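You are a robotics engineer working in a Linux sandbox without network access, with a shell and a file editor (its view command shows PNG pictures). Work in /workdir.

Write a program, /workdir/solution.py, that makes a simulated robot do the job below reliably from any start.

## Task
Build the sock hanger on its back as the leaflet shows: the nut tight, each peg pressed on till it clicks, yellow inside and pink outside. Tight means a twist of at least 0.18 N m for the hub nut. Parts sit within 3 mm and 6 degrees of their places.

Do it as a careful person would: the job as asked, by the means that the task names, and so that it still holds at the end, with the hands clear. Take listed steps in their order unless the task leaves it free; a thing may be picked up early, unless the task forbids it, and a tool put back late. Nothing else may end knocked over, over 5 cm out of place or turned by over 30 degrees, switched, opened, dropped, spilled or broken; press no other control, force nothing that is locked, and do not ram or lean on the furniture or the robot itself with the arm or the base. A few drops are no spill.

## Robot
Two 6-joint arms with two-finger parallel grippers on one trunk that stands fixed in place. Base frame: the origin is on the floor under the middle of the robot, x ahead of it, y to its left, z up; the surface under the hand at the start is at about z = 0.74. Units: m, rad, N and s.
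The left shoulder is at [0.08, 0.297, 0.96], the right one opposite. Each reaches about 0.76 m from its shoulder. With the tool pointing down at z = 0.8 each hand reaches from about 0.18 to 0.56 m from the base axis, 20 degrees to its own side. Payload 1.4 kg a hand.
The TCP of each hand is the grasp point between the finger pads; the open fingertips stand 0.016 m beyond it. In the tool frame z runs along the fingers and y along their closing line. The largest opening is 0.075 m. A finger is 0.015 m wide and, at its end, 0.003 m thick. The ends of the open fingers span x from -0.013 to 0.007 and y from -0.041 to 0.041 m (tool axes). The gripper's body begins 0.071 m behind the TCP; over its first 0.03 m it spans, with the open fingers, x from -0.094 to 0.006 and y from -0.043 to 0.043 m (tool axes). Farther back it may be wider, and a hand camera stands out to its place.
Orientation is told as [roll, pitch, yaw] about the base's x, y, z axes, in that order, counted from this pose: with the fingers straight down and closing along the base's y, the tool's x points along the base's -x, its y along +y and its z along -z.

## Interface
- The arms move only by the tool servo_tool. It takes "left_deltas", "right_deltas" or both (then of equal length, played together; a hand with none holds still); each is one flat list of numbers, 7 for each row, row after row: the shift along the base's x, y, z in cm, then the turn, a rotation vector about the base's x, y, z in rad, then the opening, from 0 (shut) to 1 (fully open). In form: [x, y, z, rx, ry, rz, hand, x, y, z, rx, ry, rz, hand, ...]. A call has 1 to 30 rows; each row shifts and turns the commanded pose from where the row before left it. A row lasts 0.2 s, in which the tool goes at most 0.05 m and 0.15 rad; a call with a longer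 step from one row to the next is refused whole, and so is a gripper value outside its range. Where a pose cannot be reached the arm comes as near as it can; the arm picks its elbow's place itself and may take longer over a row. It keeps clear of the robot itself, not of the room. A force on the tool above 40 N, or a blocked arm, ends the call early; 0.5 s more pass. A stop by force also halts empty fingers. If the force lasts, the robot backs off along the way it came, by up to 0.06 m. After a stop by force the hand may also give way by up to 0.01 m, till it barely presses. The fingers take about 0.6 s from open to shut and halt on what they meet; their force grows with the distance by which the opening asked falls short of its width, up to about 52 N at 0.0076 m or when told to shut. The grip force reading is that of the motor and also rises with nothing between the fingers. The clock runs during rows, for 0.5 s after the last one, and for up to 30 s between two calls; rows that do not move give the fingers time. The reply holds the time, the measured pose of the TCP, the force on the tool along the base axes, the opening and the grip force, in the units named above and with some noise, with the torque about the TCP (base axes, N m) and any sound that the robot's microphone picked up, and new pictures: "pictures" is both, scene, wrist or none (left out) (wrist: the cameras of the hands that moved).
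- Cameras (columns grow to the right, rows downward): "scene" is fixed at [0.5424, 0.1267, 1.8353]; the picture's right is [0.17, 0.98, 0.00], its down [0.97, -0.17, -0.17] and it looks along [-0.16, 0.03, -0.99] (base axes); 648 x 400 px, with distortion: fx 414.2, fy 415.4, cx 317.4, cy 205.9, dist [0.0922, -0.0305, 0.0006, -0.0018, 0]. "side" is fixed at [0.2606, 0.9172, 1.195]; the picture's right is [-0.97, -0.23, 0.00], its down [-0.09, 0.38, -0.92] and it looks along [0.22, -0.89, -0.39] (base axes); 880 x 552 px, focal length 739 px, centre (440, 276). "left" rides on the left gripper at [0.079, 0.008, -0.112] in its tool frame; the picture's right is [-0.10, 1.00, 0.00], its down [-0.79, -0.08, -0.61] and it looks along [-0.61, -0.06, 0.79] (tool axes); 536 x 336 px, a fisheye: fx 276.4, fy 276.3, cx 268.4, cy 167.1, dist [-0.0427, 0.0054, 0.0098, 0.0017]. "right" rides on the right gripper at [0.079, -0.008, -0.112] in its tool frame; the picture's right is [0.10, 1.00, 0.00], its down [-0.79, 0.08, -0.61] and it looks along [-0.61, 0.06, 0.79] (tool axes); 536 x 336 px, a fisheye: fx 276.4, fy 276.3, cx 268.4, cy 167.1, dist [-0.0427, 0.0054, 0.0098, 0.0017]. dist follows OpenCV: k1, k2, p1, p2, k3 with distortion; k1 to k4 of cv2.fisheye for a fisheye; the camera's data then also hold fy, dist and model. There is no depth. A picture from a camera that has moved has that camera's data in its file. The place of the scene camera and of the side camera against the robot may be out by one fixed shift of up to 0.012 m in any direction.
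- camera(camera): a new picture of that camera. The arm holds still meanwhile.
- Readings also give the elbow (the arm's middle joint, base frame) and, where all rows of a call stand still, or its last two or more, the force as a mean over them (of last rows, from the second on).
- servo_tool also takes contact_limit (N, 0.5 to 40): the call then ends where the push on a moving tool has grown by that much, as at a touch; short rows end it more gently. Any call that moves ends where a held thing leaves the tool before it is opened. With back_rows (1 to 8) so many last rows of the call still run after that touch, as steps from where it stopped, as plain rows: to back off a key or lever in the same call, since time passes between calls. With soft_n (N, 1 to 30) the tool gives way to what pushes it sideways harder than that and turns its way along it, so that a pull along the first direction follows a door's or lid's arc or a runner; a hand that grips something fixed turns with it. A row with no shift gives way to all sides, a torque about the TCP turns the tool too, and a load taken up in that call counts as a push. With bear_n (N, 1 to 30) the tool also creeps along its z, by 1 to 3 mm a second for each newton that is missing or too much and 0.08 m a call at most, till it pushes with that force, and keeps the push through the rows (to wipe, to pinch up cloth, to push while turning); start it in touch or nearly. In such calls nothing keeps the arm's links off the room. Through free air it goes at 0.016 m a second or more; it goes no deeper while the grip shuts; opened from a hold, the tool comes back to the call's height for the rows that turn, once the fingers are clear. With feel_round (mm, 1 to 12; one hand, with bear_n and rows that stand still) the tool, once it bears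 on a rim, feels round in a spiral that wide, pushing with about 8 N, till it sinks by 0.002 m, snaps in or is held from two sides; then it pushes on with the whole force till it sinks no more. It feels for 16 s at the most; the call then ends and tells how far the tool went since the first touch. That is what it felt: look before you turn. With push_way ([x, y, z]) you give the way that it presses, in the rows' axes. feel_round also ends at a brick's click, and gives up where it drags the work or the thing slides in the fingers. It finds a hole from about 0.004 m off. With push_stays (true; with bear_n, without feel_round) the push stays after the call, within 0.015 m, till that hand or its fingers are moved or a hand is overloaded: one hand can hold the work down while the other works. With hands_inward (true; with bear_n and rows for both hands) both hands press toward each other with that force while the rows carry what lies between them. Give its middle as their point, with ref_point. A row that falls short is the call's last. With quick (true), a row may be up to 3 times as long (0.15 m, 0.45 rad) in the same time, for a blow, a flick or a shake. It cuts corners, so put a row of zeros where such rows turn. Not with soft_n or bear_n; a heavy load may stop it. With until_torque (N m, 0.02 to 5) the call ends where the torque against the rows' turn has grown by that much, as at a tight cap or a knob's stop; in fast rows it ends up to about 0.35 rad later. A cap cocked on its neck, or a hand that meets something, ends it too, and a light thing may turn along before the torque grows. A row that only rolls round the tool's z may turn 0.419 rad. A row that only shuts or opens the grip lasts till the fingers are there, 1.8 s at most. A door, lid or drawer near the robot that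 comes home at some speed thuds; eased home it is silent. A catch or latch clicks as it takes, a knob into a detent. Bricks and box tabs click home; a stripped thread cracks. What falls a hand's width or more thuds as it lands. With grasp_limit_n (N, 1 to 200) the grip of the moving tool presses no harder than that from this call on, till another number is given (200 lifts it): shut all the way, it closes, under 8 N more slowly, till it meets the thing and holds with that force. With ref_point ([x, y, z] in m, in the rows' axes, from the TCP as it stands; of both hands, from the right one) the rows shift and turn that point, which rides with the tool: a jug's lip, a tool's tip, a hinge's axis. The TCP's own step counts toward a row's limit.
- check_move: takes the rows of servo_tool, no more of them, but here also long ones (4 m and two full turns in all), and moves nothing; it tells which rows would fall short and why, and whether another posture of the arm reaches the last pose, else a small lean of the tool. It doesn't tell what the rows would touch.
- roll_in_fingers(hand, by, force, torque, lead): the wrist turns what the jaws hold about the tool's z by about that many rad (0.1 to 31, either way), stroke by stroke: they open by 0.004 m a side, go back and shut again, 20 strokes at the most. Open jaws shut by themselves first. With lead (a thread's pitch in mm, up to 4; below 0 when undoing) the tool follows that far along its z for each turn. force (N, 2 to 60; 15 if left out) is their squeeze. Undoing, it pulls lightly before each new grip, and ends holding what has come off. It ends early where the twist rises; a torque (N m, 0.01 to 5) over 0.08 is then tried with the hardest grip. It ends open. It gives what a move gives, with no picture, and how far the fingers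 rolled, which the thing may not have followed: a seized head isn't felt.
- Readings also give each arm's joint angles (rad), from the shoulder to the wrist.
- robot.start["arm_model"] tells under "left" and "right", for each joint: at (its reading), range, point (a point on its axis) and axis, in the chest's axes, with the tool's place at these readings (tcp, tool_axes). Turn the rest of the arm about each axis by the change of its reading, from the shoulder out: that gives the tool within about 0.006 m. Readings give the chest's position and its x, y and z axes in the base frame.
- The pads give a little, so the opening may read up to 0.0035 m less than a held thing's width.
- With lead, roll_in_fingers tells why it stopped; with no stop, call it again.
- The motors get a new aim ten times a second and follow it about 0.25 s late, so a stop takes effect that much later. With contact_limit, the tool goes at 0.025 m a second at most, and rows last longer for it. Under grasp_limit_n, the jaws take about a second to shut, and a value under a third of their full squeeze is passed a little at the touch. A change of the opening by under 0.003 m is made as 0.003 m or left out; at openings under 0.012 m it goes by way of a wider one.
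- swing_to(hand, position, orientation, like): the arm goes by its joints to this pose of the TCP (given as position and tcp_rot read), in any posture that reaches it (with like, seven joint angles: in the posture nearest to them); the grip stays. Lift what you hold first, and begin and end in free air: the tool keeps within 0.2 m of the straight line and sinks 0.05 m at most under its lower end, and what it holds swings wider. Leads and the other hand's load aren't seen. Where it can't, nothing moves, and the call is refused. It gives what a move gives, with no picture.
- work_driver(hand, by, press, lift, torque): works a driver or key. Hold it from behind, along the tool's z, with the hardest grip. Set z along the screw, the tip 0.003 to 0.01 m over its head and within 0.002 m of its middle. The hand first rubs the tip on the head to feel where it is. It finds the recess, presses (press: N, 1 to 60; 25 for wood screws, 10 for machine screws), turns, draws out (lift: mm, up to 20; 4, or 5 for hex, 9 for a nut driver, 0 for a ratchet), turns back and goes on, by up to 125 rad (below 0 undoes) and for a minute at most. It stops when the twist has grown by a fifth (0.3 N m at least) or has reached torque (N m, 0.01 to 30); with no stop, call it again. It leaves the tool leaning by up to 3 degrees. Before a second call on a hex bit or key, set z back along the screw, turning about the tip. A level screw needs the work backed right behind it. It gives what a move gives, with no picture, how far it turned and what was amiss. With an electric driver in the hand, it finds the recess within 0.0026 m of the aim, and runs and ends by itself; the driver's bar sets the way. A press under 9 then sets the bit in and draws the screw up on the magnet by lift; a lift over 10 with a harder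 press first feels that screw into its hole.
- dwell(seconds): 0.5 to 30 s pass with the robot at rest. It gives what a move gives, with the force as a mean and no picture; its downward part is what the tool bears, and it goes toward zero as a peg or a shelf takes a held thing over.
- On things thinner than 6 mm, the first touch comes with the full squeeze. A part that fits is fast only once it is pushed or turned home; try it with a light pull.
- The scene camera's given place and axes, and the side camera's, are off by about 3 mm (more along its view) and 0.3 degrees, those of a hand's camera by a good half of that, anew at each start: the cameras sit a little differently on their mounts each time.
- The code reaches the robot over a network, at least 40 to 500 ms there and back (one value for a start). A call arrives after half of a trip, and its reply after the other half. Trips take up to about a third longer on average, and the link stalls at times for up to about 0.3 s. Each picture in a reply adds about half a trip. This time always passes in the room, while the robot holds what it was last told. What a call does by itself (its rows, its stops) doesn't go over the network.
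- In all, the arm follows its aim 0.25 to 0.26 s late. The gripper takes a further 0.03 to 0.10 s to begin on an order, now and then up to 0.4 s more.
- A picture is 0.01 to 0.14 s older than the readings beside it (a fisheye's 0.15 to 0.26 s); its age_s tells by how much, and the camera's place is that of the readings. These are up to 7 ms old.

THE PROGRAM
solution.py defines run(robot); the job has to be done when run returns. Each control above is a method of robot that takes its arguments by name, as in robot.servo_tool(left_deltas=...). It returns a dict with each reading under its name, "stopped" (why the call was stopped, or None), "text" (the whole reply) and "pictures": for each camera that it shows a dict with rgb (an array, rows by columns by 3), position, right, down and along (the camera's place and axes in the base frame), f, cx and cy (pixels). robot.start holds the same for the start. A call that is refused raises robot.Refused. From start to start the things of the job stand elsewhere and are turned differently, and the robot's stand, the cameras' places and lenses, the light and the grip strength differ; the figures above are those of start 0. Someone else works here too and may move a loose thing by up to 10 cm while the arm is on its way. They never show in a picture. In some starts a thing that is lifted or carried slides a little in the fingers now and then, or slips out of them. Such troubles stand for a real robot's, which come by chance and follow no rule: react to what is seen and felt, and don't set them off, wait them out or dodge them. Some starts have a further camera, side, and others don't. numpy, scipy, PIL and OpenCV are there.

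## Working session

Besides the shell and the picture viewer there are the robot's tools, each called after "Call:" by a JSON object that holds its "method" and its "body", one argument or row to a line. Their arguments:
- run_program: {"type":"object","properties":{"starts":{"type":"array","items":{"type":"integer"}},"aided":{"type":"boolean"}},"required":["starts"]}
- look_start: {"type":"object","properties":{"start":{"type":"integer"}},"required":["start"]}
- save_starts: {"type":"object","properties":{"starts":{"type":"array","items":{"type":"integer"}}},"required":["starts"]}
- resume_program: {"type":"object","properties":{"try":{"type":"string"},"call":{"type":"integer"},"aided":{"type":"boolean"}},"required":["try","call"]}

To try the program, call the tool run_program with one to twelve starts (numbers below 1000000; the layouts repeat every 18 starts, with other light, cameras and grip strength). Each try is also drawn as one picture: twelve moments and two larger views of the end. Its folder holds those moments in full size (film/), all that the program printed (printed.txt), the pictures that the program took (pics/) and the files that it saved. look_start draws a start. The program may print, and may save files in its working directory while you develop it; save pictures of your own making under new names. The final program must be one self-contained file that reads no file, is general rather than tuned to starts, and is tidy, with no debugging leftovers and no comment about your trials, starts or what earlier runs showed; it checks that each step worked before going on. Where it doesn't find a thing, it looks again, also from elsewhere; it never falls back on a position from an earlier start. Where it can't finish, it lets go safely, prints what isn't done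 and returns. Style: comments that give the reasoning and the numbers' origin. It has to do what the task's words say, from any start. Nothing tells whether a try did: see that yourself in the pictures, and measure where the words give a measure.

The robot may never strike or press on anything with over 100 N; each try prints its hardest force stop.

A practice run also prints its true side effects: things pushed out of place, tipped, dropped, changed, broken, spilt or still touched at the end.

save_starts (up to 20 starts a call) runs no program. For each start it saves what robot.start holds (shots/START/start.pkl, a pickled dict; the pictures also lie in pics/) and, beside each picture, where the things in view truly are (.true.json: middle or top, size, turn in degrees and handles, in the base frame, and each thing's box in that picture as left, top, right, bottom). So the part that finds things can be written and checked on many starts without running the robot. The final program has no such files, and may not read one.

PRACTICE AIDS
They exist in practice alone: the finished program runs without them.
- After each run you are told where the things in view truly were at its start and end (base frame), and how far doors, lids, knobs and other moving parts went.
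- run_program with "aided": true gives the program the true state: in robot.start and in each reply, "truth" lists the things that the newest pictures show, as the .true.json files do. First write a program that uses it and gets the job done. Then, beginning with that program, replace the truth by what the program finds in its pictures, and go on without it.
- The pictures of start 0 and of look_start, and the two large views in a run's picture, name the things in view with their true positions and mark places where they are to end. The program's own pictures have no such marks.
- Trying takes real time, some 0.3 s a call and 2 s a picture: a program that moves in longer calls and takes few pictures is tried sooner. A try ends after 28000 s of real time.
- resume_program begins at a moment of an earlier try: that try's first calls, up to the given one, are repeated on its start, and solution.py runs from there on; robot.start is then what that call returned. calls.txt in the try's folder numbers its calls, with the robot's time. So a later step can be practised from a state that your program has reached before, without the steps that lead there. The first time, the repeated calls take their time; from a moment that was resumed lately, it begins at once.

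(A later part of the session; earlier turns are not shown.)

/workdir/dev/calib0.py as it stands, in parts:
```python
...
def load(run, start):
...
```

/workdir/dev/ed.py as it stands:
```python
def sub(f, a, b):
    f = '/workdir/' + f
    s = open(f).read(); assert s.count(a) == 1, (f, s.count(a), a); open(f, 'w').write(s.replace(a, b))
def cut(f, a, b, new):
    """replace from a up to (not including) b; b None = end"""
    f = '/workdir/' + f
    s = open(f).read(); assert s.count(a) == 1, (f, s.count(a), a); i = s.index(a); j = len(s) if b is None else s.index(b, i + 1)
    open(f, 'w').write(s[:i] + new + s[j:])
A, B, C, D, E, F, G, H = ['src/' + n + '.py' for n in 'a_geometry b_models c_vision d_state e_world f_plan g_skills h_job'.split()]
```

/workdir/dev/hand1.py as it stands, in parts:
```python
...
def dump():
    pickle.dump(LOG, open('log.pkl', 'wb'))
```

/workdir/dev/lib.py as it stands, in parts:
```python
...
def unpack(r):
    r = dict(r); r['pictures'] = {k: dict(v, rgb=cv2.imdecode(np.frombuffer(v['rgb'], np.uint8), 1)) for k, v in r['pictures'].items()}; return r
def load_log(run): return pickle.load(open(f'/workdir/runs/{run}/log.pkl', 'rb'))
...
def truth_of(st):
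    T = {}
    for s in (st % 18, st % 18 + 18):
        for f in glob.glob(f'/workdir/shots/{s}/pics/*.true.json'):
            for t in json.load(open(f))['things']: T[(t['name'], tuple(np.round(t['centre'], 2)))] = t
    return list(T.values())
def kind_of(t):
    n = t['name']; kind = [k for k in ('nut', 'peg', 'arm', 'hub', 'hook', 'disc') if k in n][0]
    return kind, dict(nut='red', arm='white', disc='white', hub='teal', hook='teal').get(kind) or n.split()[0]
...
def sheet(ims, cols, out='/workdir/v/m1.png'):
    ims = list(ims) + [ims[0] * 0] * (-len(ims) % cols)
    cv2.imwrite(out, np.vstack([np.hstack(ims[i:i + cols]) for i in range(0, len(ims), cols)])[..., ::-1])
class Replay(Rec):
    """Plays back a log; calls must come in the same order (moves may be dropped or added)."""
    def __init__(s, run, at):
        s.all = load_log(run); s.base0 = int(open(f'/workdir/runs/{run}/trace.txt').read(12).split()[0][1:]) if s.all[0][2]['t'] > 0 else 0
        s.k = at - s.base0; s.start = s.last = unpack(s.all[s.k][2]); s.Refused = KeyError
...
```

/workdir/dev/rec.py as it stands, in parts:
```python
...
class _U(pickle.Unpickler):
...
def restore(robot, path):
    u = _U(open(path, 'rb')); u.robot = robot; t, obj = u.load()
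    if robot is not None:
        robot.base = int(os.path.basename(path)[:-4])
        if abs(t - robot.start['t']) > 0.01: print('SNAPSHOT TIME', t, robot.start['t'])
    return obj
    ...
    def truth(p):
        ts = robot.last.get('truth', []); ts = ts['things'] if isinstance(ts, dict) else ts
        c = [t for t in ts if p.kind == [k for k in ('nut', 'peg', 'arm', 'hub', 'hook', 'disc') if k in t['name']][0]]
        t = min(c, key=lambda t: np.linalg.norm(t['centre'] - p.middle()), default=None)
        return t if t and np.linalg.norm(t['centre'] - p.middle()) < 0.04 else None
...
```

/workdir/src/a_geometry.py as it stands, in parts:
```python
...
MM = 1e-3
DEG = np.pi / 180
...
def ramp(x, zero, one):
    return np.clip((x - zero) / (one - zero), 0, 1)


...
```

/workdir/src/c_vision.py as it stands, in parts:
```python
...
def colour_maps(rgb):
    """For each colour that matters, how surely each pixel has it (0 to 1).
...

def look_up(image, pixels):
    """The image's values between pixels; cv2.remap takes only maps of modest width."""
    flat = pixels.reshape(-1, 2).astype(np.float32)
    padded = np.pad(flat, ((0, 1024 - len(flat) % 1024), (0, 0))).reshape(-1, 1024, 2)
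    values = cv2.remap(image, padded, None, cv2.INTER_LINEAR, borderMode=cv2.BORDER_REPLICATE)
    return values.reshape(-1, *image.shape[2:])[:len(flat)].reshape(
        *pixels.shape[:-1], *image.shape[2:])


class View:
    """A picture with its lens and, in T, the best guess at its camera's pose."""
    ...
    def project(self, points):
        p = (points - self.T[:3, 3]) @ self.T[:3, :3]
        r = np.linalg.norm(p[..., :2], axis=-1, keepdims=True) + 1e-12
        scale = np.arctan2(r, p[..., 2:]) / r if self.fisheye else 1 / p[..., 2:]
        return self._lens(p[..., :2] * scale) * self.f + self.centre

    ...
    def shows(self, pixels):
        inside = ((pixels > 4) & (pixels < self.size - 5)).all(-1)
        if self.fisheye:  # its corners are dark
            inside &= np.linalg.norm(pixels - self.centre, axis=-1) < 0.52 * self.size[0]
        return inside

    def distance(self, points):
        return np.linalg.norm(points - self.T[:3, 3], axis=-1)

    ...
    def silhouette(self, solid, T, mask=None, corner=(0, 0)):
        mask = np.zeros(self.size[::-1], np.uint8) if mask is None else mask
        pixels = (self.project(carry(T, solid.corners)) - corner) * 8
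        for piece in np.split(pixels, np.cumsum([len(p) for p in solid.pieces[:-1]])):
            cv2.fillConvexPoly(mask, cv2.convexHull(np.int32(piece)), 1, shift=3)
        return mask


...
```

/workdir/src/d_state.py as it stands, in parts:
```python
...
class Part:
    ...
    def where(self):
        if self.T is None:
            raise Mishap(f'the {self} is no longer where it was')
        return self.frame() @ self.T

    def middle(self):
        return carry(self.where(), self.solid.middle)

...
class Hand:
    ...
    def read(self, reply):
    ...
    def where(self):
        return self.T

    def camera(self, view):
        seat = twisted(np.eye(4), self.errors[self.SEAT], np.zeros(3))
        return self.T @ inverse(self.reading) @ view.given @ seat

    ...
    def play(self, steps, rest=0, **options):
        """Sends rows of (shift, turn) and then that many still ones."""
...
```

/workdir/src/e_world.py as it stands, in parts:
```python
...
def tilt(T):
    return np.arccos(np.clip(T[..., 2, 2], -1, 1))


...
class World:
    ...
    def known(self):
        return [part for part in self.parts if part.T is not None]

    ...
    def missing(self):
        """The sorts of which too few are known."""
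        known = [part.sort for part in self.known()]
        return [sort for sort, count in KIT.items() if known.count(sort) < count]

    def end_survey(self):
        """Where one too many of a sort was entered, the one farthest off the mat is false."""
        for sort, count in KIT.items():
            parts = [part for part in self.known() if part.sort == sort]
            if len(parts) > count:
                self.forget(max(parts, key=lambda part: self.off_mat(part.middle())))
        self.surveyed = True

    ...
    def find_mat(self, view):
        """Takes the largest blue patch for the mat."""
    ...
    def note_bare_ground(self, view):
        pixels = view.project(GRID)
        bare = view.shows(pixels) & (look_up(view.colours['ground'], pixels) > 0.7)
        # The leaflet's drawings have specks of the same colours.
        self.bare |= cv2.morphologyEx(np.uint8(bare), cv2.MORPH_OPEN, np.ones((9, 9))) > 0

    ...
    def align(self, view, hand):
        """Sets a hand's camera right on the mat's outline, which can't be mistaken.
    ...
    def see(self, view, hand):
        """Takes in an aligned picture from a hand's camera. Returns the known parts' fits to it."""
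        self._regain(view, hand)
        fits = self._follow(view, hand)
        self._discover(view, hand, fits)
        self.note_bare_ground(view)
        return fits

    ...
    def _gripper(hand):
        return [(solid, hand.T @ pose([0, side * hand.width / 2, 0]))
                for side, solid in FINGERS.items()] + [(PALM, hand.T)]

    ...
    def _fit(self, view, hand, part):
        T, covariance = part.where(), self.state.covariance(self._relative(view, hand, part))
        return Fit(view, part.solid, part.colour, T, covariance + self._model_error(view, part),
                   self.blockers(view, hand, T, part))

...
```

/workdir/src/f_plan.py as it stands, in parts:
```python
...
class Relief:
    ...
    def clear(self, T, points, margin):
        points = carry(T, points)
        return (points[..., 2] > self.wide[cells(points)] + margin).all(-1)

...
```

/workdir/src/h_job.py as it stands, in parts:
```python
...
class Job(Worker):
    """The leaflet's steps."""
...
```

View /workdir/v/m1.png

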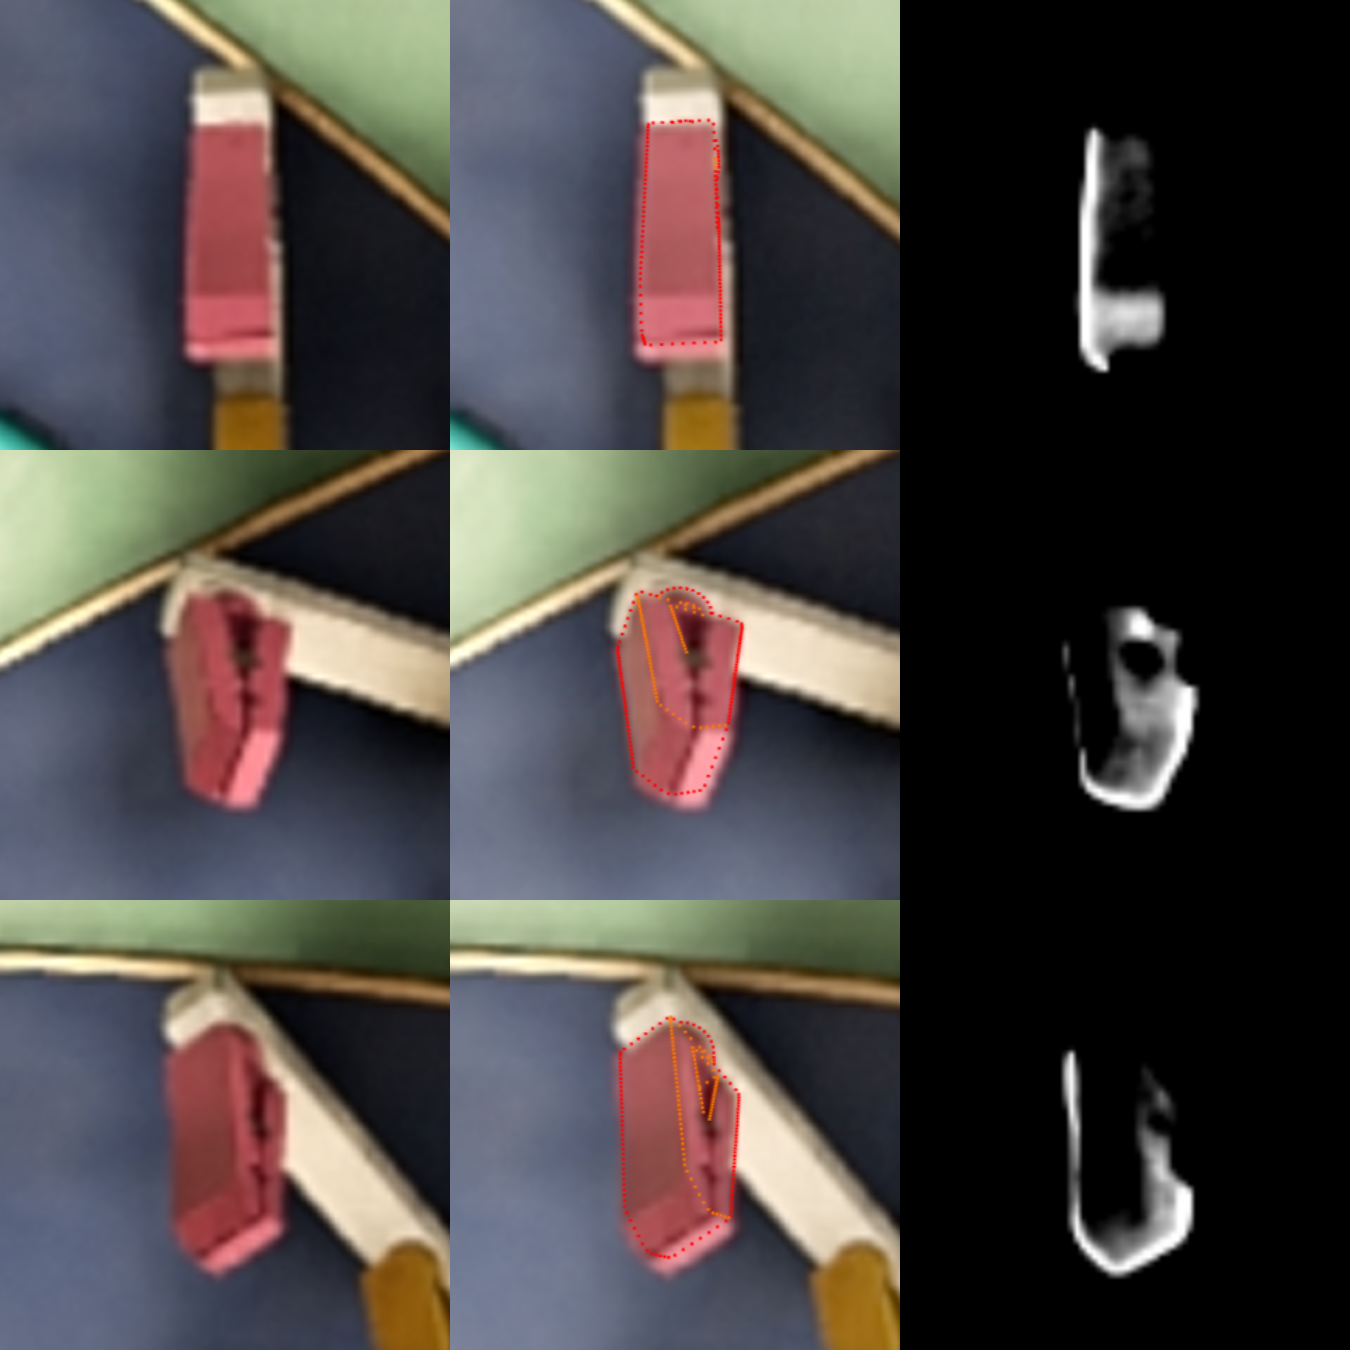

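```bash
cd /workdir/dev; cat > t_col.py <<'EOF'
"""Collects interior pixels of each colour from the snapshots of runs."""
from lib import *
import os
out = {}
for d in sorted(glob.glob('/workdir/runs/0[23]*_start*')):
    run = os.path.basename(d)
    if int(run[:3]) < 26 or not os.path.exists(d + '/log.pkl') or not os.path.isdir(d + '/snap'): continue
    log = load_log(run)
    if log[0][2]['t'] > 0: continue
    for f in sorted(os.listdir(d + '/snap'), key=lambda f: int(f[:-4])):
        n = int(f[:-4])
        if not log[n][2]['pictures']: continue
        try: job = restore(None, d + '/snap/' + f)
        except Exception as e: continue
        w = job.world
        for hand in w.hands:
            pics = unpack(log[n][2])['pictures']
            if hand.name not in pics: continue
            view = View(pics[hand.name]); view.T = hand.camera(view)
            sm = cv2.GaussianBlur(view.rgb, (0, 0), 0.7)
            sil = {p: view.silhouette(p.solid, p.where()) for p in w.known() if view.distance(p.middle()) < 0.4}
            grip = np.zeros(view.size[::-1], np.uint8)
            for s, T in w._gripper(hand): view.silhouette(s, T, grip)
            for p, m in sil.items():
                others = grip.copy()
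                for q, mm in sil.items():
                    if q is not p and (view.distance(q.middle()) < view.distance(p.middle()) + 0.005): others |= mm
                ok = (cv2.erode(m, np.ones((5, 5))) > 0) & (cv2.dilate(others, np.ones((5, 5))) == 0) & view.shows(view.pixels)
                out.setdefault((run, hand.name, p.colour), []).append(sm[ok][::2])
            matm = view.silhouette(w.mat.solid, w.mat.T) > 0
            ok = (cv2.erode(np.uint8(matm), np.ones((15, 15))) > 0) & (view.colours['blue'] > 0.5) & (grip == 0)
            out.setdefault((run, hand.name, 'blue'), []).append(sm[ok][::50])
            out.setdefault((run, hand.name, 'green'), []).append(sm[view.colours['green'] > 0.5][::50])
out = {k: np.vstack(v) for k, v in out.items()}
pickle.dump(out, open('/tmp/col.pkl', 'wb'))
EOF
time python t_col.py; cat > z.py <<'EOF'
from lib import *
out = pickle.load(open('/tmp/col.pkl', 'rb'))
def uv(px):
    l = np.log(px + 6); return l[:, 0] - l[:, 1], l[:, 2] - l[:, 1]
rows = []
for run, hand in sorted({k[:2] for k in out}):
    if (run, hand, 'pink') not in out or len(out[run, hand, 'pink']) < 200: continue
    u, v = uv(out[run, hand, 'pink']); bu, bv = map(np.median, uv(out[run, hand, 'blue'])); 
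    ru, rv = uv(out.get((run, hand, 'red'), np.ones((1,3))))
    rows.append((np.median(v/np.maximum(u,.1)), f'{run} {hand[0]} mat {bu:.2f} {bv:.2f} pink u {np.percentile(u,[10,50,90])} v {np.percentile(v,[10,50,90])} pur {np.percentile(v/np.maximum(u,.1),[10,50])} red u {np.percentile(ru,[10,50])} pur {np.percentile(rv/np.maximum(ru,.1),[50,90])}'))
for r in sorted(rows): print(r[1])
EOF
python z.py
```

```text
real	2m54.837s
user	2m44.311s
sys	0m3.518s
Traceback (most recent call last):
  File "/workdir/dev/z.py", line 10, in <module>
    rows.append((np.median(v/np.maximum(u,.1)), f'{run} {hand[0]} mat {bu:.2f} {bv:.2f} pink u {np.percentile(u,[10,50,90])} v {np.percentile(v,[10,50,90])} pur {np.percentile(v/np.maximum(u,.1),[10,50])} red u {np.percentile(ru,[10,50])} pur {np.percentile(rv/np.maximum(ru,.1),[50,90])}'))
                                                                                                                                                                                                                    ~~~~~~~~~~~~~^^^^^^^^^^^^
IndexError: index -1 is out of bounds for axis 0 with size 0
```

```bash
cd /workdir/dev; sed -i "s/ru, rv = uv(out.get((run, hand, 'red'), np.ones((1,3))))/ru, rv = uv(np.vstack([out.get((run, hand, 'red'), np.ones((1,3))), np.ones((1,3))]))/" z.py; python z.py > /tmp/colrows.txt; wc -l /tmp/colrows.txt; head -14 /tmp/colrows.txt; echo; tail -8 /tmp/colrows.txt
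```

```text
83 /tmp/colrows.txt
032_start131 r mat -0.12 0.27 pink u [0.5  0.8  1.04] v [0.11 0.15 0.27] pur [0.15 0.2 ] red u [1.04 1.33] pur [-0.07 -0.03]
032_start126 r mat -0.08 0.21 pink u [0.63 0.81 1.06] v [0.1  0.16 0.28] pur [0.14 0.2 ] red u [0. 0.] pur [0. 0.]
028_start11 r mat -0.08 0.24 pink u [0.63 0.89 1.06] v [-0.    0.16  0.23] pur [-0.    0.21] red u [0.49 1.29] pur [-0.12 -0.06]
031_start115 l mat -0.11 0.27 pink u [0.66 0.78 1.11] v [0.14 0.16 0.39] pur [0.18 0.22] red u [1.24 1.48] pur [-0.05 -0.01]
031_start114 l mat -0.00 0.27 pink u [0.67 0.82 1.06] v [0.11 0.17 0.29] pur [0.15 0.22] red u [0.79 1.04] pur [-0.06 -0.03]
031_start124 l mat -0.07 0.29 pink u [0.61 0.81 1.  ] v [0.12 0.16 0.21] pur [0.13 0.22] red u [0.92 1.38] pur [-0.08 -0.03]
031_start117 r mat -0.05 0.22 pink u [0.54 0.78 0.94] v [0.08 0.16 0.24] pur [0.15 0.23] red u [0.98 1.34] pur [-0.12 -0.08]
031_start109 l mat -0.06 0.23 pink u [0.44 0.69 0.87] v [0.09 0.14 0.2 ] pur [0.14 0.23] red u [1.22 1.42] pur [-0.08 -0.05]
031_start109 r mat -0.10 0.26 pink u [0.63 0.78 1.01] v [0.11 0.18 0.25] pur [0.16 0.23] red u [0.95 1.24] pur [-0.09 -0.05]
031_start115 r mat -0.13 0.28 pink u [0.63 0.84 1.11] v [0.07 0.18 0.3 ] pur [0.09 0.24] red u [0.57 1.15] pur [-0.09 -0.03]
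031_start120 l mat -0.09 0.26 pink u [0.44 0.82 0.92] v [0.1  0.18 0.23] pur [0.13 0.24] red u [0.76 1.37] pur [-0.08 -0.02]
028_start4 l mat -0.10 0.25 pink u [0.22 0.48 0.84] v [0.05 0.12 0.2 ] pur [0.14 0.25] red u [0.76 1.37] pur [-0.07 -0.04]
032_start141 r mat -0.07 0.24 pink u [0.64 0.82 0.99] v [0.14 0.2  0.29] pur [0.19 0.25] red u [1.12 1.49] pur [-0.11 -0.06]
032_start129 r mat -0.11 0.35 pink u [0.71 0.82 1.  ] v [0.17 0.2  0.33] pur [0.22 0.25] red u [0. 0.] pur [0. 0.]

030_start14 l mat -0.16 0.40 pink u [0.61 0.79 1.09] v [0.22 0.29 0.42] pur [0.28 0.39] red u [0.59 1.04] pur [0.04 0.06]
031_start122 l mat -0.23 0.37 pink u [0.56 0.74 0.84] v [0.22 0.32 0.4 ] pur [0.34 0.43] red u [0.75 1.06] pur [0.02 0.04]
032_start138 l mat -0.08 0.30 pink u [0.4  0.71 0.86] v [0.17 0.31 0.36] pur [0.32 0.43] red u [1.03 1.43] pur [-0.04  0.03]
030_start17 r mat -0.11 0.34 pink u [0.47 0.72 0.91] v [0.17 0.3  0.43] pur [0.27 0.43] red u [0.81 1.27] pur [0.01 0.05]
032_start138 r mat -0.10 0.31 pink u [0.58 0.7  0.88] v [0.21 0.34 0.44] pur [0.33 0.49] red u [1.09 1.52] pur [-0.04  0.01]
032_start128 r mat -0.15 0.35 pink u [0.55 0.67 0.8 ] v [0.19 0.33 0.42] pur [0.32 0.52] red u [0.52 1.22] pur [-0.01  0.05]
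032_start128 l mat -0.14 0.34 pink u [0.31 0.59 0.77] v [0.2  0.27 0.37] pur [0.34 0.53] red u [0.77 1.19] pur [-0.02  0.01]
030_start17 l mat -0.10 0.37 pink u [0.47 0.63 0.93] v [0.22 0.34 0.46] pur [0.34 0.58] red u [0.92 1.26] pur [0.02 0.05]
```

```bash
cd /workdir/dev; cat > z.py <<'EOF'
from lib import *
out = pickle.load(open('/tmp/col.pkl', 'rb'))
def maps(px):
    light = np.log(px + 6); u, v, top = light[:, 0] - light[:, 1], light[:, 2] - light[:, 1], light.max(1)
    lit, glare = ramp(top, np.log(26), np.log(40)), ramp(light[..., 0], np.log(200), np.log(235))
    purple = v / np.maximum(u, 0.1); a = ramp(u * (1 + glare), 0.25, 0.45) * lit
    return [a * ramp(purple, 0.04, 0.15), a * ramp(purple - 0.15 * (u - 1), -0.02, 0.07), a * ramp(purple - 0.25 * (u - 1), -0.02, 0.07), a * ramp(purple, -0.03, 0.06)]
for c in ('pink', 'red', 'white', 'yellow', 'blue', 'teal'):
    r = np.array([[m.mean() for m in maps(px)] for k, px in out.items() if k[2] == c and len(px) > 200])
    print(c, 'min', r.min(0), 'p10', np.percentile(r, 10, axis=0), 'med', np.median(r, 0), 'p90', np.percentile(r, 90, axis=0), 'max', r.max(0))
# all colours: own map
for c in ('pink', 'red', 'white', 'yellow', 'blue', 'teal'):
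    r = sorted((colour_maps(px[:, None].astype(np.float32).repeat(1, 1))[c].mean() if 0 else np.mean([colour_maps(np.tile(p, (1, 1, 1)))[c][0, 0] for p in px[::max(1, len(px) // 300)]]), k[0], k[1]) for k, px in out.items() if k[2] == c and len(px) > 200)
    print(c, [(round(float(a), 2), b[4:], h[0]) for a, b, h in r[:5]], np.median([a for a, _, _ in r]))
EOF
python z.py
```

```text
pink min [0.75 0.8  0.8  0.8 ] p10 [0.92 0.95 0.95 0.94] med [0.97 0.98 0.98 0.98] p90 [0.99 1.   1.   1.  ] max [1. 1. 1. 1.]
red min [0. 0. 0. 0.] p10 [0. 0. 0. 0.] med [0.   0.   0.   0.03] p90 [0.01 0.03 0.05 0.21] max [0.06 0.45 0.45 0.71]
white min [0. 0. 0. 0.] p10 [0. 0. 0. 0.] med [0. 0. 0. 0.] p90 [0. 0. 0. 0.] max [0. 0. 0. 0.]
yellow min [0. 0. 0. 0.] p10 [0. 0. 0. 0.] med [0. 0. 0. 0.] p90 [0. 0. 0. 0.] max [0.01 0.01 0.01 0.01]
blue min [0. 0. 0. 0.] p10 [0. 0. 0. 0.] med [0. 0. 0. 0.] p90 [0. 0. 0. 0.] max [0. 0. 0. 0.]
teal min [0. 0. 0. 0.] p10 [0. 0. 0. 0.] med [0. 0. 0. 0.] p90 [0. 0. 0. 0.] max [0. 0. 0. 0.]
pink [(0.75, 'start11', 'r'), (0.81, 'start4', 'r'), (0.82, 'start136', 'l'), (0.86, 'start117', 'l'), (0.86, 'start4', 'l')] 0.975004
red [(0.62, 'start122', 'l'), (0.66, 'start14', 'l'), (0.69, 'start17', 'r'), (0.71, 'start17', 'l'), (0.73, 'start128', 'r')] 0.97013295
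white [(0.83, 'start136', 'r'), (0.85, 'start12', 'r'), (0.86, 'start131', 'r'), (0.87, 'start136', 'l'), (0.88, 'start128', 'r')] 0.9595007
yellow [(0.74, 'start9', 'r'), (0.84, 'start129', 'l'), (0.85, 'start12', 'r'), (0.94, 'start4', 'l'), (0.94, 'start14', 'l')] 0.9762434
blue [(0.74, 'start126', 'r'), (0.79, 'start117', 'r'), (0.84, 'start117', 'l'), (0.85, 'start12', 'r'), (0.86, 'start8', 'l')] 0.98502487
teal [(0.65, 'start114', 'l'), (0.66, 'start111', 'r'), (0.67, 'start131', 'r'), (0.69, 'start136', 'r'), (0.69, 'start117', 'r')] 0.7893672
```

```bash
cd /workdir/dev; cat > z.py <<'EOF'
from lib import *
out = pickle.load(open('/tmp/col.pkl', 'rb'))
def uv(px):
    px = px[px.max(1) < 225]
    l = np.log(px + 6); return np.median(np.c_[l[:, 0] - l[:, 1], l[:, 2] - l[:, 1]], 0)
keys = sorted({k[:2] for k in out})
for ref in ('blue', 'green'):
  for c in ('blue', 'green', 'pink', 'red', 'white', 'yellow', 'teal'):
    ks = [k for k in keys if len(out.get((*k, c), [])) > 300]
    A = np.array([uv(out[(*k, ref)]) for k in ks]); B = np.array([uv(out[(*k, c)]) for k in ks])
    s = [np.polyfit(A[:, i], B[:, i], 1)[0] for i in (0, 1)]
    print(ref, c, len(ks), 'mean', B.mean(0), 'min', B.min(0), 'max', B.max(0), 'sd', B.std(0) * 100, 'slope', np.array(s), 'sd after', (B - A).std(0) * 100)
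EOF
python z.py
```

```text
blue blue 84 mean [-0.1   0.29] min [-0.23  0.21] max [-0.   0.4] sd [3.85 3.87] slope [1. 1.] sd after [0. 0.]
blue green 84 mean [-0.17 -0.25] min [-0.28 -0.36] max [-0.1  -0.15] sd [3.38 4.12] slope [0.77 0.76] sd after [1.86 3.03]
blue pink 83 mean [0.77 0.22] min [0.62 0.14] max [0.9  0.35] sd [6.42 4.56] slope [0.41 0.8 ] sd after [6.63 3.44]
blue red 78 mean [ 1.39 -0.08] min [ 1.12 -0.18] max [1.76 0.04] sd [13.29  4.11] slope [0.92 0.99] sd after [12.78  1.86]
blue white 84 mean [ 0.05 -0.08] min [-0.03 -0.18] max [0.15 0.05] sd [3.09 3.42] slope [0.7  0.71] sd after [1.91 2.3 ]
blue yellow 83 mean [ 0.26 -1.46] min [ 0.17 -1.63] max [ 0.34 -1.19] sd [4.3  6.95] slope [0.58 0.49] sd after [4.   6.97]
blue teal 84 mean [-0.96 -0.07] min [-1.14 -0.15] max [-0.8   0.03] sd [7.18 3.53] slope [0.75 0.82] sd after [6.64 1.73]
green blue 84 mean [-0.1   0.29] min [-0.23  0.21] max [-0.   0.4] sd [3.85 3.87] slope [1.   0.67] sd after [1.86 3.03]
green green 84 mean [-0.17 -0.25] min [-0.28 -0.36] max [-0.1  -0.15] sd [3.38 4.12] slope [1. 1.] sd after [0. 0.]
green pink 83 mean [0.77 0.22] min [0.62 0.14] max [0.9  0.35] sd [6.42 4.56] slope [0.24 0.68] sd after [6.88 3.83]
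green red 78 mean [ 1.39 -0.08] min [ 1.12 -0.18] max [1.76 0.04] sd [13.29  4.11] slope [0.89 0.7 ] sd after [12.95  3.1 ]
green white 84 mean [ 0.05 -0.08] min [-0.03 -0.18] max [0.15 0.05] sd [3.09 3.42] slope [0.66 0.63] sd after [2.42 2.67]
green yellow 83 mean [ 0.26 -1.46] min [ 0.17 -1.63] max [ 0.34 -1.19] sd [4.3  6.95] slope [0.48 0.82] sd after [4.34 6.1 ]
green teal 84 mean [-0.96 -0.07] min [-1.14 -0.15] max [-0.8   0.03] sd [7.18 3.53] slope [0.89 0.74] sd after [6.53 2.09]
```

```bash
cd /workdir/dev; cat > z.py <<'EOF'
from lib import *
import os
def cast(rgb):
    light = np.log(cv2.GaussianBlur(rgb.astype(np.float32), (0, 0), 0.7) + 6)
    u, v, top = light[..., 0] - light[..., 1], light[..., 2] - light[..., 1], light.max(2)
    mat = (v > 0.1) & (np.abs(u + 0.1) < 0.2) & (top > np.log(60))
    return [np.median(u[mat]), np.median(v[mat]), mat.mean(), np.exp(np.median(top[mat]))] if mat.sum() > 10 else [np.nan] * 4
for run in ['032_start126', '032_start131', '032_start128', '031_start122', '031_start114', '030_start17', '031_start117', '032_start138']:
    log = load_log(run); r = defaultdict(list)
    for name, kw, rep in log:
        for cam, p in unpack(rep)['pictures'].items(): r[cam].append(cast(p['rgb']))
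    for cam, a in r.items():
        a = np.array(a); print(run, cam, len(a), 'u', np.nanpercentile(a[:, 0], [2, 50, 98]), 'v', np.nanpercentile(a[:, 1], [2, 50, 98]), 'share', np.nanpercentile(a[:, 2], [0, 5, 50]), 'top', np.nanpercentile(a[:, 3], [2, 50, 98]).round())
EOF
python z.py
```

```text
032_start126 scene 2 u [-0.1 -0.1 -0.1] v [0.23 0.23 0.23] share [0.12 0.12 0.12] top [112. 114. 115.]
032_start126 right 33 u [-0.09 -0.08 -0.08] v [0.2  0.21 0.22] share [0.1  0.11 0.22] top [109. 120. 133.]
032_start126 left 21 u [-0.12 -0.11 -0.1 ] v [0.23 0.24 0.25] share [0.08 0.15 0.32] top [106. 120. 128.]
032_start126 side 1 u [-0.09 -0.09 -0.09] v [0.23 0.23 0.23] share [0.11 0.11 0.11] top [115. 115. 115.]
032_start131 scene 2 u [-0.13 -0.13 -0.13] v [0.25 0.25 0.25] share [0.13 0.13 0.13] top [94. 94. 94.]
032_start131 right 43 u [-0.12 -0.11 -0.1 ] v [0.26 0.27 0.28] share [0.08 0.1  0.2 ] top [ 78.  96. 104.]
032_start131 left 118 u [-0.14 -0.13 -0.12] v [0.26 0.27 0.31] share [0.01 0.08 0.15] top [63. 75. 89.]
032_start131 side 1 u [-0.18 -0.18 -0.18] v [0.3 0.3 0.3] share [0.09 0.09 0.09] top [80. 80. 80.]
032_start128 scene 2 u [-0.13 -0.13 -0.13] v [0.32 0.32 0.32] share [0.15 0.15 0.16] top [ 99. 101. 103.]
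032_start128 right 78 u [-0.16 -0.14 -0.13] v [0.32 0.33 0.35] share [0.06 0.1  0.23] top [ 95. 105. 120.]
032_start128 left 105 u [-0.15 -0.14 -0.12] v [0.3  0.33 0.36] share [0.01 0.11 0.27] top [ 94. 119. 151.]
032_start128 side 1 u [-0.1 -0.1 -0.1] v [0.32 0.32 0.32] share [0.1 0.1 0.1] top [90. 90. 90.]
031_start122 scene 2 u [-0.1 -0.1 -0.1] v [0.33 0.33 0.33] share [0.07 0.07 0.09] top [114. 114. 115.]
031_start122 right 81 u [-0.19 -0.18 -0.18] v [0.35 0.35 0.36] share [0.11 0.17 0.27] top [115. 132. 151.]
031_start122 left 56 u [-0.23 -0.22 -0.21] v [0.35 0.36 0.38] share [0.14 0.15 0.23] top [ 97. 116. 132.]
031_start122 side 1 u [-0.16 -0.16 -0.16] v [0.33 0.33 0.33] share [0.13 0.13 0.13] top [117. 117. 117.]
031_start114 scene 2 u [-0.03 -0.03 -0.03] v [0.28 0.28 0.29] share [0.16 0.16 0.17] top [105. 110. 115.]
031_start114 right 74 u [-0.05 -0.04 -0.03] v [0.25 0.26 0.27] share [0.1  0.13 0.24] top [101. 111. 124.]
031_start114 left 61 u [-0.02 -0.    0.  ] v [0.26 0.27 0.29] share [0.14 0.15 0.26] top [102. 115. 130.]
031_start114 side 1 u [-0. -0. -0.] v [0.23 0.23 0.23] share [0.09 0.09 0.09] top [114. 114. 114.]
030_start17 scene 2 u [-0.07 -0.07 -0.07] v [0.33 0.33 0.33] share [0.12 0.12 0.13] top [120. 122. 124.]
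030_start17 right 143 u [-0.12 -0.11 -0.1 ] v [0.31 0.33 0.35] share [0.05 0.11 0.27] top [ 94. 114. 127.]
030_start17 left 81 u [-0.1  -0.09 -0.07] v [0.34 0.36 0.38] share [0.09 0.17 0.29] top [107. 125. 148.]
030_start17 side 1 u [-0.1 -0.1 -0.1] v [0.33 0.33 0.33] share [0.06 0.06 0.06] top [119. 119. 119.]
031_start117 scene 2 u [-0.06 -0.06 -0.06] v [0.22 0.22 0.22] share [0.06 0.06 0.07] top [80. 81. 82.]
031_start117 right 81 u [-0.06 -0.05 -0.03] v [0.19 0.21 0.23] share [0.1  0.15 0.24] top [ 74.  88. 108.]
031_start117 left 60 u [-0.08 -0.07 -0.05] v [0.2  0.23 0.24] share [0.13 0.15 0.23] top [ 69.  83. 108.]
031_start117 side 1 u [-0.1 -0.1 -0.1] v [0.24 0.24 0.24] share [0.04 0.04 0.04] top [107. 107. 107.]
032_start138 scene 2 u [-0.04 -0.04 -0.04] v [0.25 0.25 0.25] share [0.09 0.09 0.09] top [103. 104. 105.]
032_start138 right 81 u [-0.1  -0.09 -0.08] v [0.28 0.29 0.31] share [0.11 0.12 0.22] top [ 93. 103. 114.]
032_start138 left 74 u [-0.09 -0.07 -0.06] v [0.26 0.28 0.32] share [0.13 0.17 0.23] top [ 90. 103. 112.]
032_start138 side 1 u [-0.04 -0.04 -0.04] v [0.25 0.25 0.25] share [0.09 0.09 0.09] top [108. 108. 108.]
```

```bash
cd /workdir/dev; cp ../src/c_vision.py /tmp/c_vision_old.py; cat > z.py <<'EOF'
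from ed import *
sub(C, '''    lit, glare = ramp(top''', '''    # The mat fills a good part of each picture, and its blue tells the camera's colour cast.
    mat = (v > 0.1) & (np.abs(u + 0.1) < 0.2) & (top > np.log(50))
    if mat.mean() > 0.02:
        u, v = u - np.median(u[mat]) - 0.1, v - np.median(v[mat]) + 0.28
    lit, glare = ramp(top''')
sub(C, 'ramp(purple, 0.04, 0.15)', 'ramp(purple, 0, 0.1)')
EOF
python z.py; cat > t_sup.py <<'EOF'
"""Supports of all fits at the snapshots, with old and new colour maps."""
from lib import *
import os
src = open('/tmp/c_vision_old.py').read(); ns = dict(globals()); exec(src[:src.index('def look_up')], ns); old = ns['colour_maps']; new = colour_maps
res = defaultdict(list)
for run in sys.argv[1:]:
    d = '/workdir/runs/' + run; log = load_log(run); base = int(open(d + '/trace.txt').read(12).split()[0][1:]) if log[0][2]['t'] > 0 else 0
    for f in sorted(os.listdir(d + '/snap'), key=lambda f: int(f[:-4]))[:22]:
        n = int(f[:-4]) - base
        if n < 0 or not log[n][2]['pictures']: continue
        job = restore(None, d + '/snap/' + f); w = job.world
        for hand in w.hands:
            pics = unpack(log[n][2])['pictures']
            if hand.name not in pics: continue
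            view = View(pics[hand.name]); view.T = hand.camera(view); maps = old(view.rgb), new(view.rgb)
            for p in w.known():
                if view.distance(p.middle()) < 0.35:
                    s = []
                    for view.colours in maps:
                        fit = w._fit(view, hand, p); s.append(fit.support)
                    if fit.seen > 0.5: res[p.colour].append(s)
    print(run, {c: (np.mean(a, 0).round(2).tolist(), np.percentile(a, 5, axis=0).round(2).tolist()) for c, a in res.items()}, flush=True); res.clear()
EOF
python t_sup.py 034_start126 032_start131 031_start122 031_start114 030_start17 031_start117 032_start128
```

```text
034_start126 {'teal': ([0.63, 0.65], [0.51, 0.53]), 'white': ([0.76, 0.83], [0.62, 0.67]), 'pink': ([0.68, 0.81], [0.38, 0.71]), 'yellow': ([0.84, 0.82], [0.72, 0.7]), 'red': ([0.83, 0.81], [0.74, 0.73])}
032_start131 {'white': ([0.8, 0.8], [0.65, 0.64]), 'teal': ([0.56, 0.58], [0.41, 0.41]), 'pink': ([0.83, 0.84], [0.72, 0.75]), 'yellow': ([0.8, 0.79], [0.66, 0.65]), 'red': ([0.77, 0.76], [0.7, 0.7])}
031_start122 {'teal': ([0.69, 0.64], [0.53, 0.51]), 'white': ([0.82, 0.77], [0.68, 0.64]), 'pink': ([0.82, 0.81], [0.71, 0.7]), 'yellow': ([0.79, 0.83], [0.66, 0.72]), 'red': ([0.64, 0.74], [0.54, 0.66])}
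031_start114 {'white': ([0.78, 0.75], [0.59, 0.52]), 'teal': ([0.6, 0.6], [0.39, 0.42]), 'yellow': ([0.77, 0.76], [0.62, 0.61]), 'pink': ([0.7, 0.75], [0.48, 0.52]), 'red': ([0.74, 0.71], [0.66, 0.61])}
030_start17 {'white': ([0.87, 0.82], [0.72, 0.7]), 'teal': ([0.72, 0.69], [0.58, 0.56]), 'yellow': ([0.75, 0.78], [0.49, 0.57]), 'pink': ([0.87, 0.86], [0.79, 0.78]), 'red': ([0.75, 0.84], [0.63, 0.81])}
031_start117 {'white': ([0.8, 0.83], [0.59, 0.67]), 'teal': ([0.64, 0.66], [0.5, 0.55]), 'red': ([0.85, 0.83], [0.8, 0.77]), 'yellow': ([0.86, 0.85], [0.77, 0.73]), 'pink': ([0.76, 0.82], [0.64, 0.74])}
032_start128 {'white': ([0.82, 0.79], [0.58, 0.58]), 'teal': ([0.63, 0.61], [0.49, 0.47]), 'pink': ([0.85, 0.84], [0.76, 0.75]), 'yellow': ([0.82, 0.84], [0.74, 0.74]), 'red': ([0.7, 0.74], [0.44, 0.47])}
```

```bash
cd /workdir/dev; cat > t_survey.py <<'EOF'
"""Replays the surveys of runs and compares with the truth."""
from lib import *
import os
for run in sys.argv[1:]:
    robot = Replay(run, 0); job = Job(robot); w = job.world
    job.go = lambda hand, T: hand.play([])
    job.open_wide = lambda hand: None
    pics = [k for k, e in enumerate(robot.all) if e[2]['pictures']]
    end = min(int(f[:-4]) for f in os.listdir(f'/workdir/runs/{run}/snap'))
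    for k in range(1, end + 1):
        r = unpack(robot.all[k][2])
        if 't' in r and 'left_position' in r:
            for h in w.hands:
                if h.name + '_joint angles' in r: h.read(r)
        for cam, p in r['pictures'].items():
            view = View(p)
            if cam == 'scene': w.find_mat(view); w.note_bare_ground(view); continue
            hand = w.hands[cam == 'right']
            if w.align(view, hand): w.see(view, hand)
    n = len(w.known()); w.end_survey()
    T = truth_of(int(run.split('start')[1])); bad = []
    off = np.median([min((p.middle() - t['centre'] for p in w.known() if p.sort == kind_of(t)), key=np.linalg.norm) for t in T if any(p.sort == kind_of(t) for p in w.known())], 0)
    for p in w.known():
        d = min(np.linalg.norm(p.middle() - off - t['centre']) for t in T if p.sort == kind_of(t))
        if d > 0.008 or tilt(p.T) > 0.5: bad.append(f'{p} {d / MM:.0f} tilt {tilt(p.T) / DEG:.0f}')
    print(run, n, w.missing(), bad, flush=True)
EOF
(python t_survey.py $(cd ../runs; ls -d 031_*) > /tmp/s1.txt 2>&1 &) ; timeout 560 python t_survey.py $(cd ../runs; ls -d 032_*) > /tmp/s2.txt 2>&1; sleep 15; cat /tmp/s1.txt /tmp/s2.txt
```

```text
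031_start108 16 [] []
031_start109 16 [] []
031_start111 16 [] []
031_start112 16 [] ['white arm 1 tilt 87', 'red nut 1 tilt 36']
031_start114 16 [] []
031_start115 16 [] []
031_start117 15 [('peg', 'pink')] []
031_start120 16 [] ['red nut 2 tilt 29']
031_start121 16 [] []
031_start122 16 [] []
031_start124 16 [] []
032_start126 17 [] []
032_start128 15 [('nut', 'red')] []
032_start129 15 [('peg', 'pink')] []
032_start130 16 [] ['white arm 1 tilt 89', 'red nut 1 tilt 35']
032_start131 16 [] []
032_start134 16 [] ['red nut 4 tilt 36']
032_start135 17 [] []
032_start136 15 [('peg', 'pink')] ['red nut 2 tilt 41']
032_start137 16 [] []
032_start138 16 [] ['red nut 2 tilt 29']
032_start139 15 [('peg', 'yellow')] ['white arm 9 tilt 90']
032_start141 16 [] []
```

```bash
cd /workdir/runs; for d in 031_* 032_*; do n=$(ls $d/snap | sed 's/.pkl//' | sort -n | head -1); echo -n "$d: "; grep "^\[$n " $d/trace.txt | grep see | sed 's/.*missing//' | tail -1; done; cd ../dev; python mc.py 218 218 2>&1 | tail -30 | cut -c1-220
```

```text
031_start108:  16 []
031_start109:  16 []
031_start111:  16 []
031_start112:  16 []
031_start114:  16 []
031_start115:  16 []
031_start117:  16 []
031_start120:  16 []
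031_start121:  17 []
031_start122:  16 []
031_start124:  16 []
031_start125:  16 []
032_start126:  17 []
032_start128:  15 [('nut', 'red')]
032_start129:  16 [('peg', 'pink')]
032_start130:  16 []
032_start131:  16 []
032_start134:  16 []
032_start135:  16 []
032_start136:  16 []
032_start137:  16 []
032_start138:  16 []
032_start139:  15 [('peg', 'yellow')]
032_start141:  16 []
Traceback (most recent call last):
  File "/workdir/dev/mc.py", line 2, in <module>
    import fake
  File "/workdir/dev/fake.py", line 2, in <module>
    from t_survey import *
  File "/workdir/dev/t_survey.py", line 5, in <module>
    robot = Replay(run, 0); job = Job(robot); w = job.world
  File "/workdir/dev/lib.py", line 27, in __init__
    s.all = load_log(run); s.base0 = int(open(f'/workdir/runs/{run}/trace.txt').read(12).split()[0][1:]) if s.all[0][2]['t'] > 0 else 0
            ~~~~~~~~^^^^^
  File "/workdir/dev/lib.py", line 6, in load_log
    def load_log(run): return pickle.load(open(f'/workdir/runs/{run}/log.pkl', 'rb'))
                                          ~~~~^^^^^^^^^^^^^^^^^^^^^^^^^^^^^^^^^^^^^^
FileNotFoundError: [Errno 2] No such file or directory: '/workdir/runs/218/log.pkl'
```

```bash
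cd /workdir/dev; mv t_survey.py t_resurvey.py; cat fake.py; ls; ls __pycache__; grep -l t_survey *.py
```

```text
"""Smoke test: an ideal kinematic robot, no vision."""
from t_survey import *
import os, collections
class Good:
    good, fair, seen, support = True, True, 1, 1
class Kin:
    Refused = KeyError
    def __init__(s, job): s.job, s.t, s.calls, s.last, s.ctx = job, 0, 0, {'t': 0}, None
    def n(s): return s.calls
    def servo_tool(s, pictures=None, bear_n=None, until_torque=None, **kw):
        job = s.job; hand = job.hands[0] if 'left_deltas' in kw else job.hands[1]
        rows = np.reshape(kw[hand.name + '_deltas'], (-1, 7)); s.t += 0.2 * len(rows) + 0.8; s.calls += 1
        assert 1 <= len(rows) <= 30 and np.linalg.norm(rows[:, :3], axis=1).max() <= 5 and np.linalg.norm(rows[:, 3:6], axis=1).max() <= 0.15, rows
        assert 0 <= rows[:, 6].min() and rows[:, 6].max() <= 1, rows
        T = hand.reading.copy(); r = dict(stopped=None, t=s.t, pictures={hand.name: None})
        for row in rows: T = pose(T[:3, 3] + row[:3] / 100, rot(row[3:6]) @ T[:3, :3])
        part = job.held(hand)
        if bear_n and part and not np.abs(rows[:, :6]).any():
            m = s.ctx
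            if m and m.part is part:
                off = np.linalg.norm((inverse(m.carrier.where() @ m.seat) @ part.where())[:2, 3])
                goal = 0 if off > 2 * MM else dict(peg=2 * MM if bear_n < 15 else 7.9 * MM, nut=3.5 * MM).get(part.kind, m.entry)
                if part.kind == 'peg' and bear_n > 15 and off <= 2 * MM: r['heard'] = 'snap'
                T = raised(T, m.depth() - goal)
            else:
                W = part.where(); T = raised(T, (job.world.set_down(part.solid, W) - W)[2, 3])
        if until_torque and until_torque < 1:
            nut = job.mounted('nut')[0]
            if nut.T[2, 3] < nut.seat[2, 3] + 0.2 * MM: T = hand.reading; r['stopped'] = 'torque'
        fix = inverse(hand.linkage.forward(hand.q)) @ hand.reading
        q, room = hand.linkage.solve(T @ inverse(fix), np.zeros(6))
        if room < 0: print('   (short', hand.name, round(float(room), 3), T[:3, 3], q, [f.name for f in traceback.extract_stack()[-8:-2]], ')')
        T = hand.linkage.forward(q) @ fix
        width = rows[-1, 6] * 0.075
        if width == 0: width = (job.plan.width if job.plan.part.carrier in (None, hand) or job.plan.part.kind != 'nut' or True else 0) - MM if not s.screwing else 24.6 * MM
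        n = hand.name
        r.update({n + '_joint angles': np.insert(q, 2, 0), n + '_position': T[:3, 3], n + '_tcp_rot': Rotation.from_matrix(T[:3, :3] @ DOWN.T).as_euler('xyz'), n + '_width': width, n + '_wrist_force': [0, 0, 0]})
        s.last = r; return r
def pp(T): return f'{(T[:3, 3] / MM).round()} yaw {heading(T) / DEG:.0f} tilt {tilt(T) / DEG:.0f}'
def world_for(st):
    path = f'/workdir/v/world_{st}.pkl'
    if not os.path.exists(path) or os.environ.get('FRESH'):
        if os.path.exists(f'/workdir/runs/007_start{st}'): w = survey(f'007_start{st}')
        else:
            start = pickle.load(open(f'/workdir/shots/{st + 18 * (st == 7)}/start.pkl', 'rb')); w = World(Fake(start))
            v = View(start['pictures']['scene']); assert w.find_mat(v); w.note_bare_ground(v)
            w.bare |= (w.off_mat(GRID) < 0.0) | ((w.off_mat(GRID) < 0.13) & (GRID[..., 0] < w.mat.T[0, 3]) & (GRID[..., 0] > 0.16))
            for t in truth_of(st):
                p = next(p for p in w.parts if p.sort == kind_of(t) and p.T is None); p.T = pose_of(t); w.lay(p, 1, 1)
        w.robot = None
        for h in w.hands: h.robot = None
        with open(path, 'wb') as f: _P(f).dump((0, w))
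    w = restore(None, path); w.pins = np.zeros((0, 3))
    for p in w.parts + [w.mat]: p.strayed = False; p.inspections = 0; p.stuck = 0
    return w
def _pid(s, o):
    if isinstance(o, Solid): return ('solid', [k for k, v in SOLIDS.items() if v is o][0])
    if isinstance(o, type) and globals().get(o.__name__) is o: return ('class', o.__name__)
import lib; _P, _U = lib._P, lib._U
def trial(st, verbose=False, fail=()):
    w = world_for(st)
    for t in truth_of(st):
        if kind_of(t) in w.missing() and min(np.linalg.norm(p.middle() - t['centre']) for p in w.known()) > 0.03:
            p = next(p for p in w.parts if p.sort == kind_of(t) and p.T is None); p.T = pose_of(t); w.lay(p, 1, 1)
    job = Job.__new__(Job)
    World0 = lib.World; lib.World = lambda robot: w
    try: job.__init__(None)
    finally: lib.World = World0
    robot = job.robot = w.robot = Kin(job); robot.screwing = False; w.surveyed = True
    for h in w.hands: h.robot = robot
    count = collections.Counter(); saved = []
    def patch(cls, name, f):
        old = getattr(cls, name); saved.append((cls, name, old)); setattr(cls, name, lambda s, *a, **k: f(old, s, *a, **k))
    def look(old, s, hand):
        count['look'] += 1
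        for p in w.known():
            p.clearest = 9
            if p.carrier is None and p.kind == 'arm' and 0.4 < tilt(p.T) < 0.7: p.T = p.T @ turn(X, -np.arctan2(p.T[2, 1], p.T[2, 2])); w.lay(p, 1, 1)
        return {p: Good for p in w.known()}
    patch(Worker, 'look', look)
    def take(old, s, p):
        count['take'] += 1; robot.ctx = None
        if verbose or p.cost > 5 or p.part.carrier: print(f'  take {p.part} {p.hand.name} cost {p.cost:.1f} at {pp(p.part.where())} lean {180 - tilt(p.grip) / DEG:.0f} w {p.width / MM:.0f} to {pp(p.target)}')
        return old(s, p)
    patch(Worker, 'take', take)
    def init(old, s, *a): old(s, *a); robot.ctx = s
    patch(Mounting, '__init__', init)
    def engage(old, s):
        count['mount'] += 1
        if count['mount'] in fail: s.approach(); raise Mishap('test')
        return old(s)
    patch(Mounting, 'engage', engage)
    def stroke(old, s, **k):
        robot.screwing = True; count['stroke'] += 1; count['angle'] = round(s.angle, 1)
        try: return old(s, **k)
        finally: robot.screwing = False
    patch(Screwing, 'stroke', stroke)
    def rd(old, s):
        old(s)
        if not job.corrections:
            for arm in job.mounted('arm'): arm.T = arm.seat @ turn(Z, 3 * DEG)
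    patch(Screwing, 'run_down', rd)
    def sn(old, s, arm):
        n = robot.calls; old(s, arm); arm.T = arm.seat.copy(); count['straightened'] += robot.calls > n
    patch(Job, 'straighten', sn)
    def ma(old, s, part, target=None, **k):
        count['aside ' + part.kind + ('' if target is None else '+')] += 1; return old(s, part, target, **k)
    patch(Job, 'move_aside', ma)
    t0 = time.time()
    try: undone = job.build(); job.leave()
    except Exception: undone = traceback.format_exc()[-900:]
    finally:
        for cls, name, old in saved[::-1]: setattr(cls, name, old)
    print(st, f'mat x {w.mat.T[0, 3]:.2f}', undone, f'sim {robot.t:.0f} calls {robot.calls} cpu {time.time() - t0:.0f}', dict(count), flush=True)
    return job
if __name__ == '__main__':
    for st in sys.argv[1:]: trial(int(st), len(sys.argv) == 2, eval(os.environ.get('FAIL', '()')))
base0.py
build.py
calib0.py
calib1.py
calib2.py
calib3.py
cam.py
chaos.py
ed.py
errfit.py
errfit2.py
exp_fine.py
exp_survey.py
fake.py
hand1.py
kin.py
lib.py
main1.py
main2.py
main3.py
mc.py
mont.py
ortho.py
par.sh
parts.py
pegfit.py
rec.py
relief_show.py
sets.pkl
sets1.pkl
sets2.pkl
sets3.pkl
shp.py
t.py
t_arm.py
t_arms.py
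t_calls.py
t_col.py
t_col2.py
t_flaw.py
t_frames.py
t_ov.py
t_peg.py
t_plan.py
t_rel.py
t_resurvey.py
t_slide.py
t_stat.py
t_sup.py
t_truth.py
t_v.py
tr.sh
tt.sh
z.py
fake.py
t_plan.pyls: cannot access '__pycache__': No such file or directory
```

```bash
cd /workdir/dev; echo "from lib import *" > t_survey.py; ls ../v/world_*.pkl | wc -l; (python mc.py 218 218 2>&1 | tail -30 | cut -c1-220 > /tmp/mc218.txt &); cat > z.py <<'EOF'
from lib import *
import os
ims = []
for run in ('031_start117', '032_start136', '032_start129'):
    robot = Replay(run, 0); job = Job(robot); w = job.world; views = []
    end = min(int(f[:-4]) for f in os.listdir(f'/workdir/runs/{run}/snap'))
    for k in range(1, end + 1):
        r = unpack(robot.all[k][2])
        if 't' in r and 'left_position' in r:
            for h in w.hands:
                if h.name + '_joint angles' in r: h.read(r)
        for cam, p in r['pictures'].items():
            view = View(p)
            if cam == 'scene': w.find_mat(view); w.note_bare_ground(view); continue
            hand = w.hands[cam == 'right']
            if w.align(view, hand): w.see(view, hand); views.append(view)
    T = truth_of(int(run.split('start')[1]))
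    off = np.median([min((p.middle() - t['centre'] for p in w.known() if p.sort == kind_of(t)), key=np.linalg.norm) for t in T if any(p.sort == kind_of(t) for p in w.known())], 0)
    t = max((t for t in T if kind_of(t) == ('peg', 'pink')), key=lambda t: min(np.linalg.norm(p.middle() - off - t['centre']) for p in w.known()))
    n = 0
    for view in views:
        c = view.project(t['centre'] + off)
        if view.shows(c) and view.distance(t['centre'] + off) < 0.42 and n < 3:
            c = c.astype(int); r = 40; n += 1
            for im in (view.rgb.astype(np.uint8), (np.dstack([view.colours['pink'], view.colours['ground'], 0 * view.colours['pink']]) * 255).astype(np.uint8)):
                ims.append(cv2.resize(np.pad(im, ((r, r), (r, r), (0, 0)))[c[1]:c[1] + 2 * r, c[0]:c[0] + 2 * r], (250, 250), interpolation=cv2.INTER_CUBIC))
    ims += [ims[0] * 0] * (-len(ims) % 6)
sheet(ims, 6)
EOF
python z.py
```

```text
18
```

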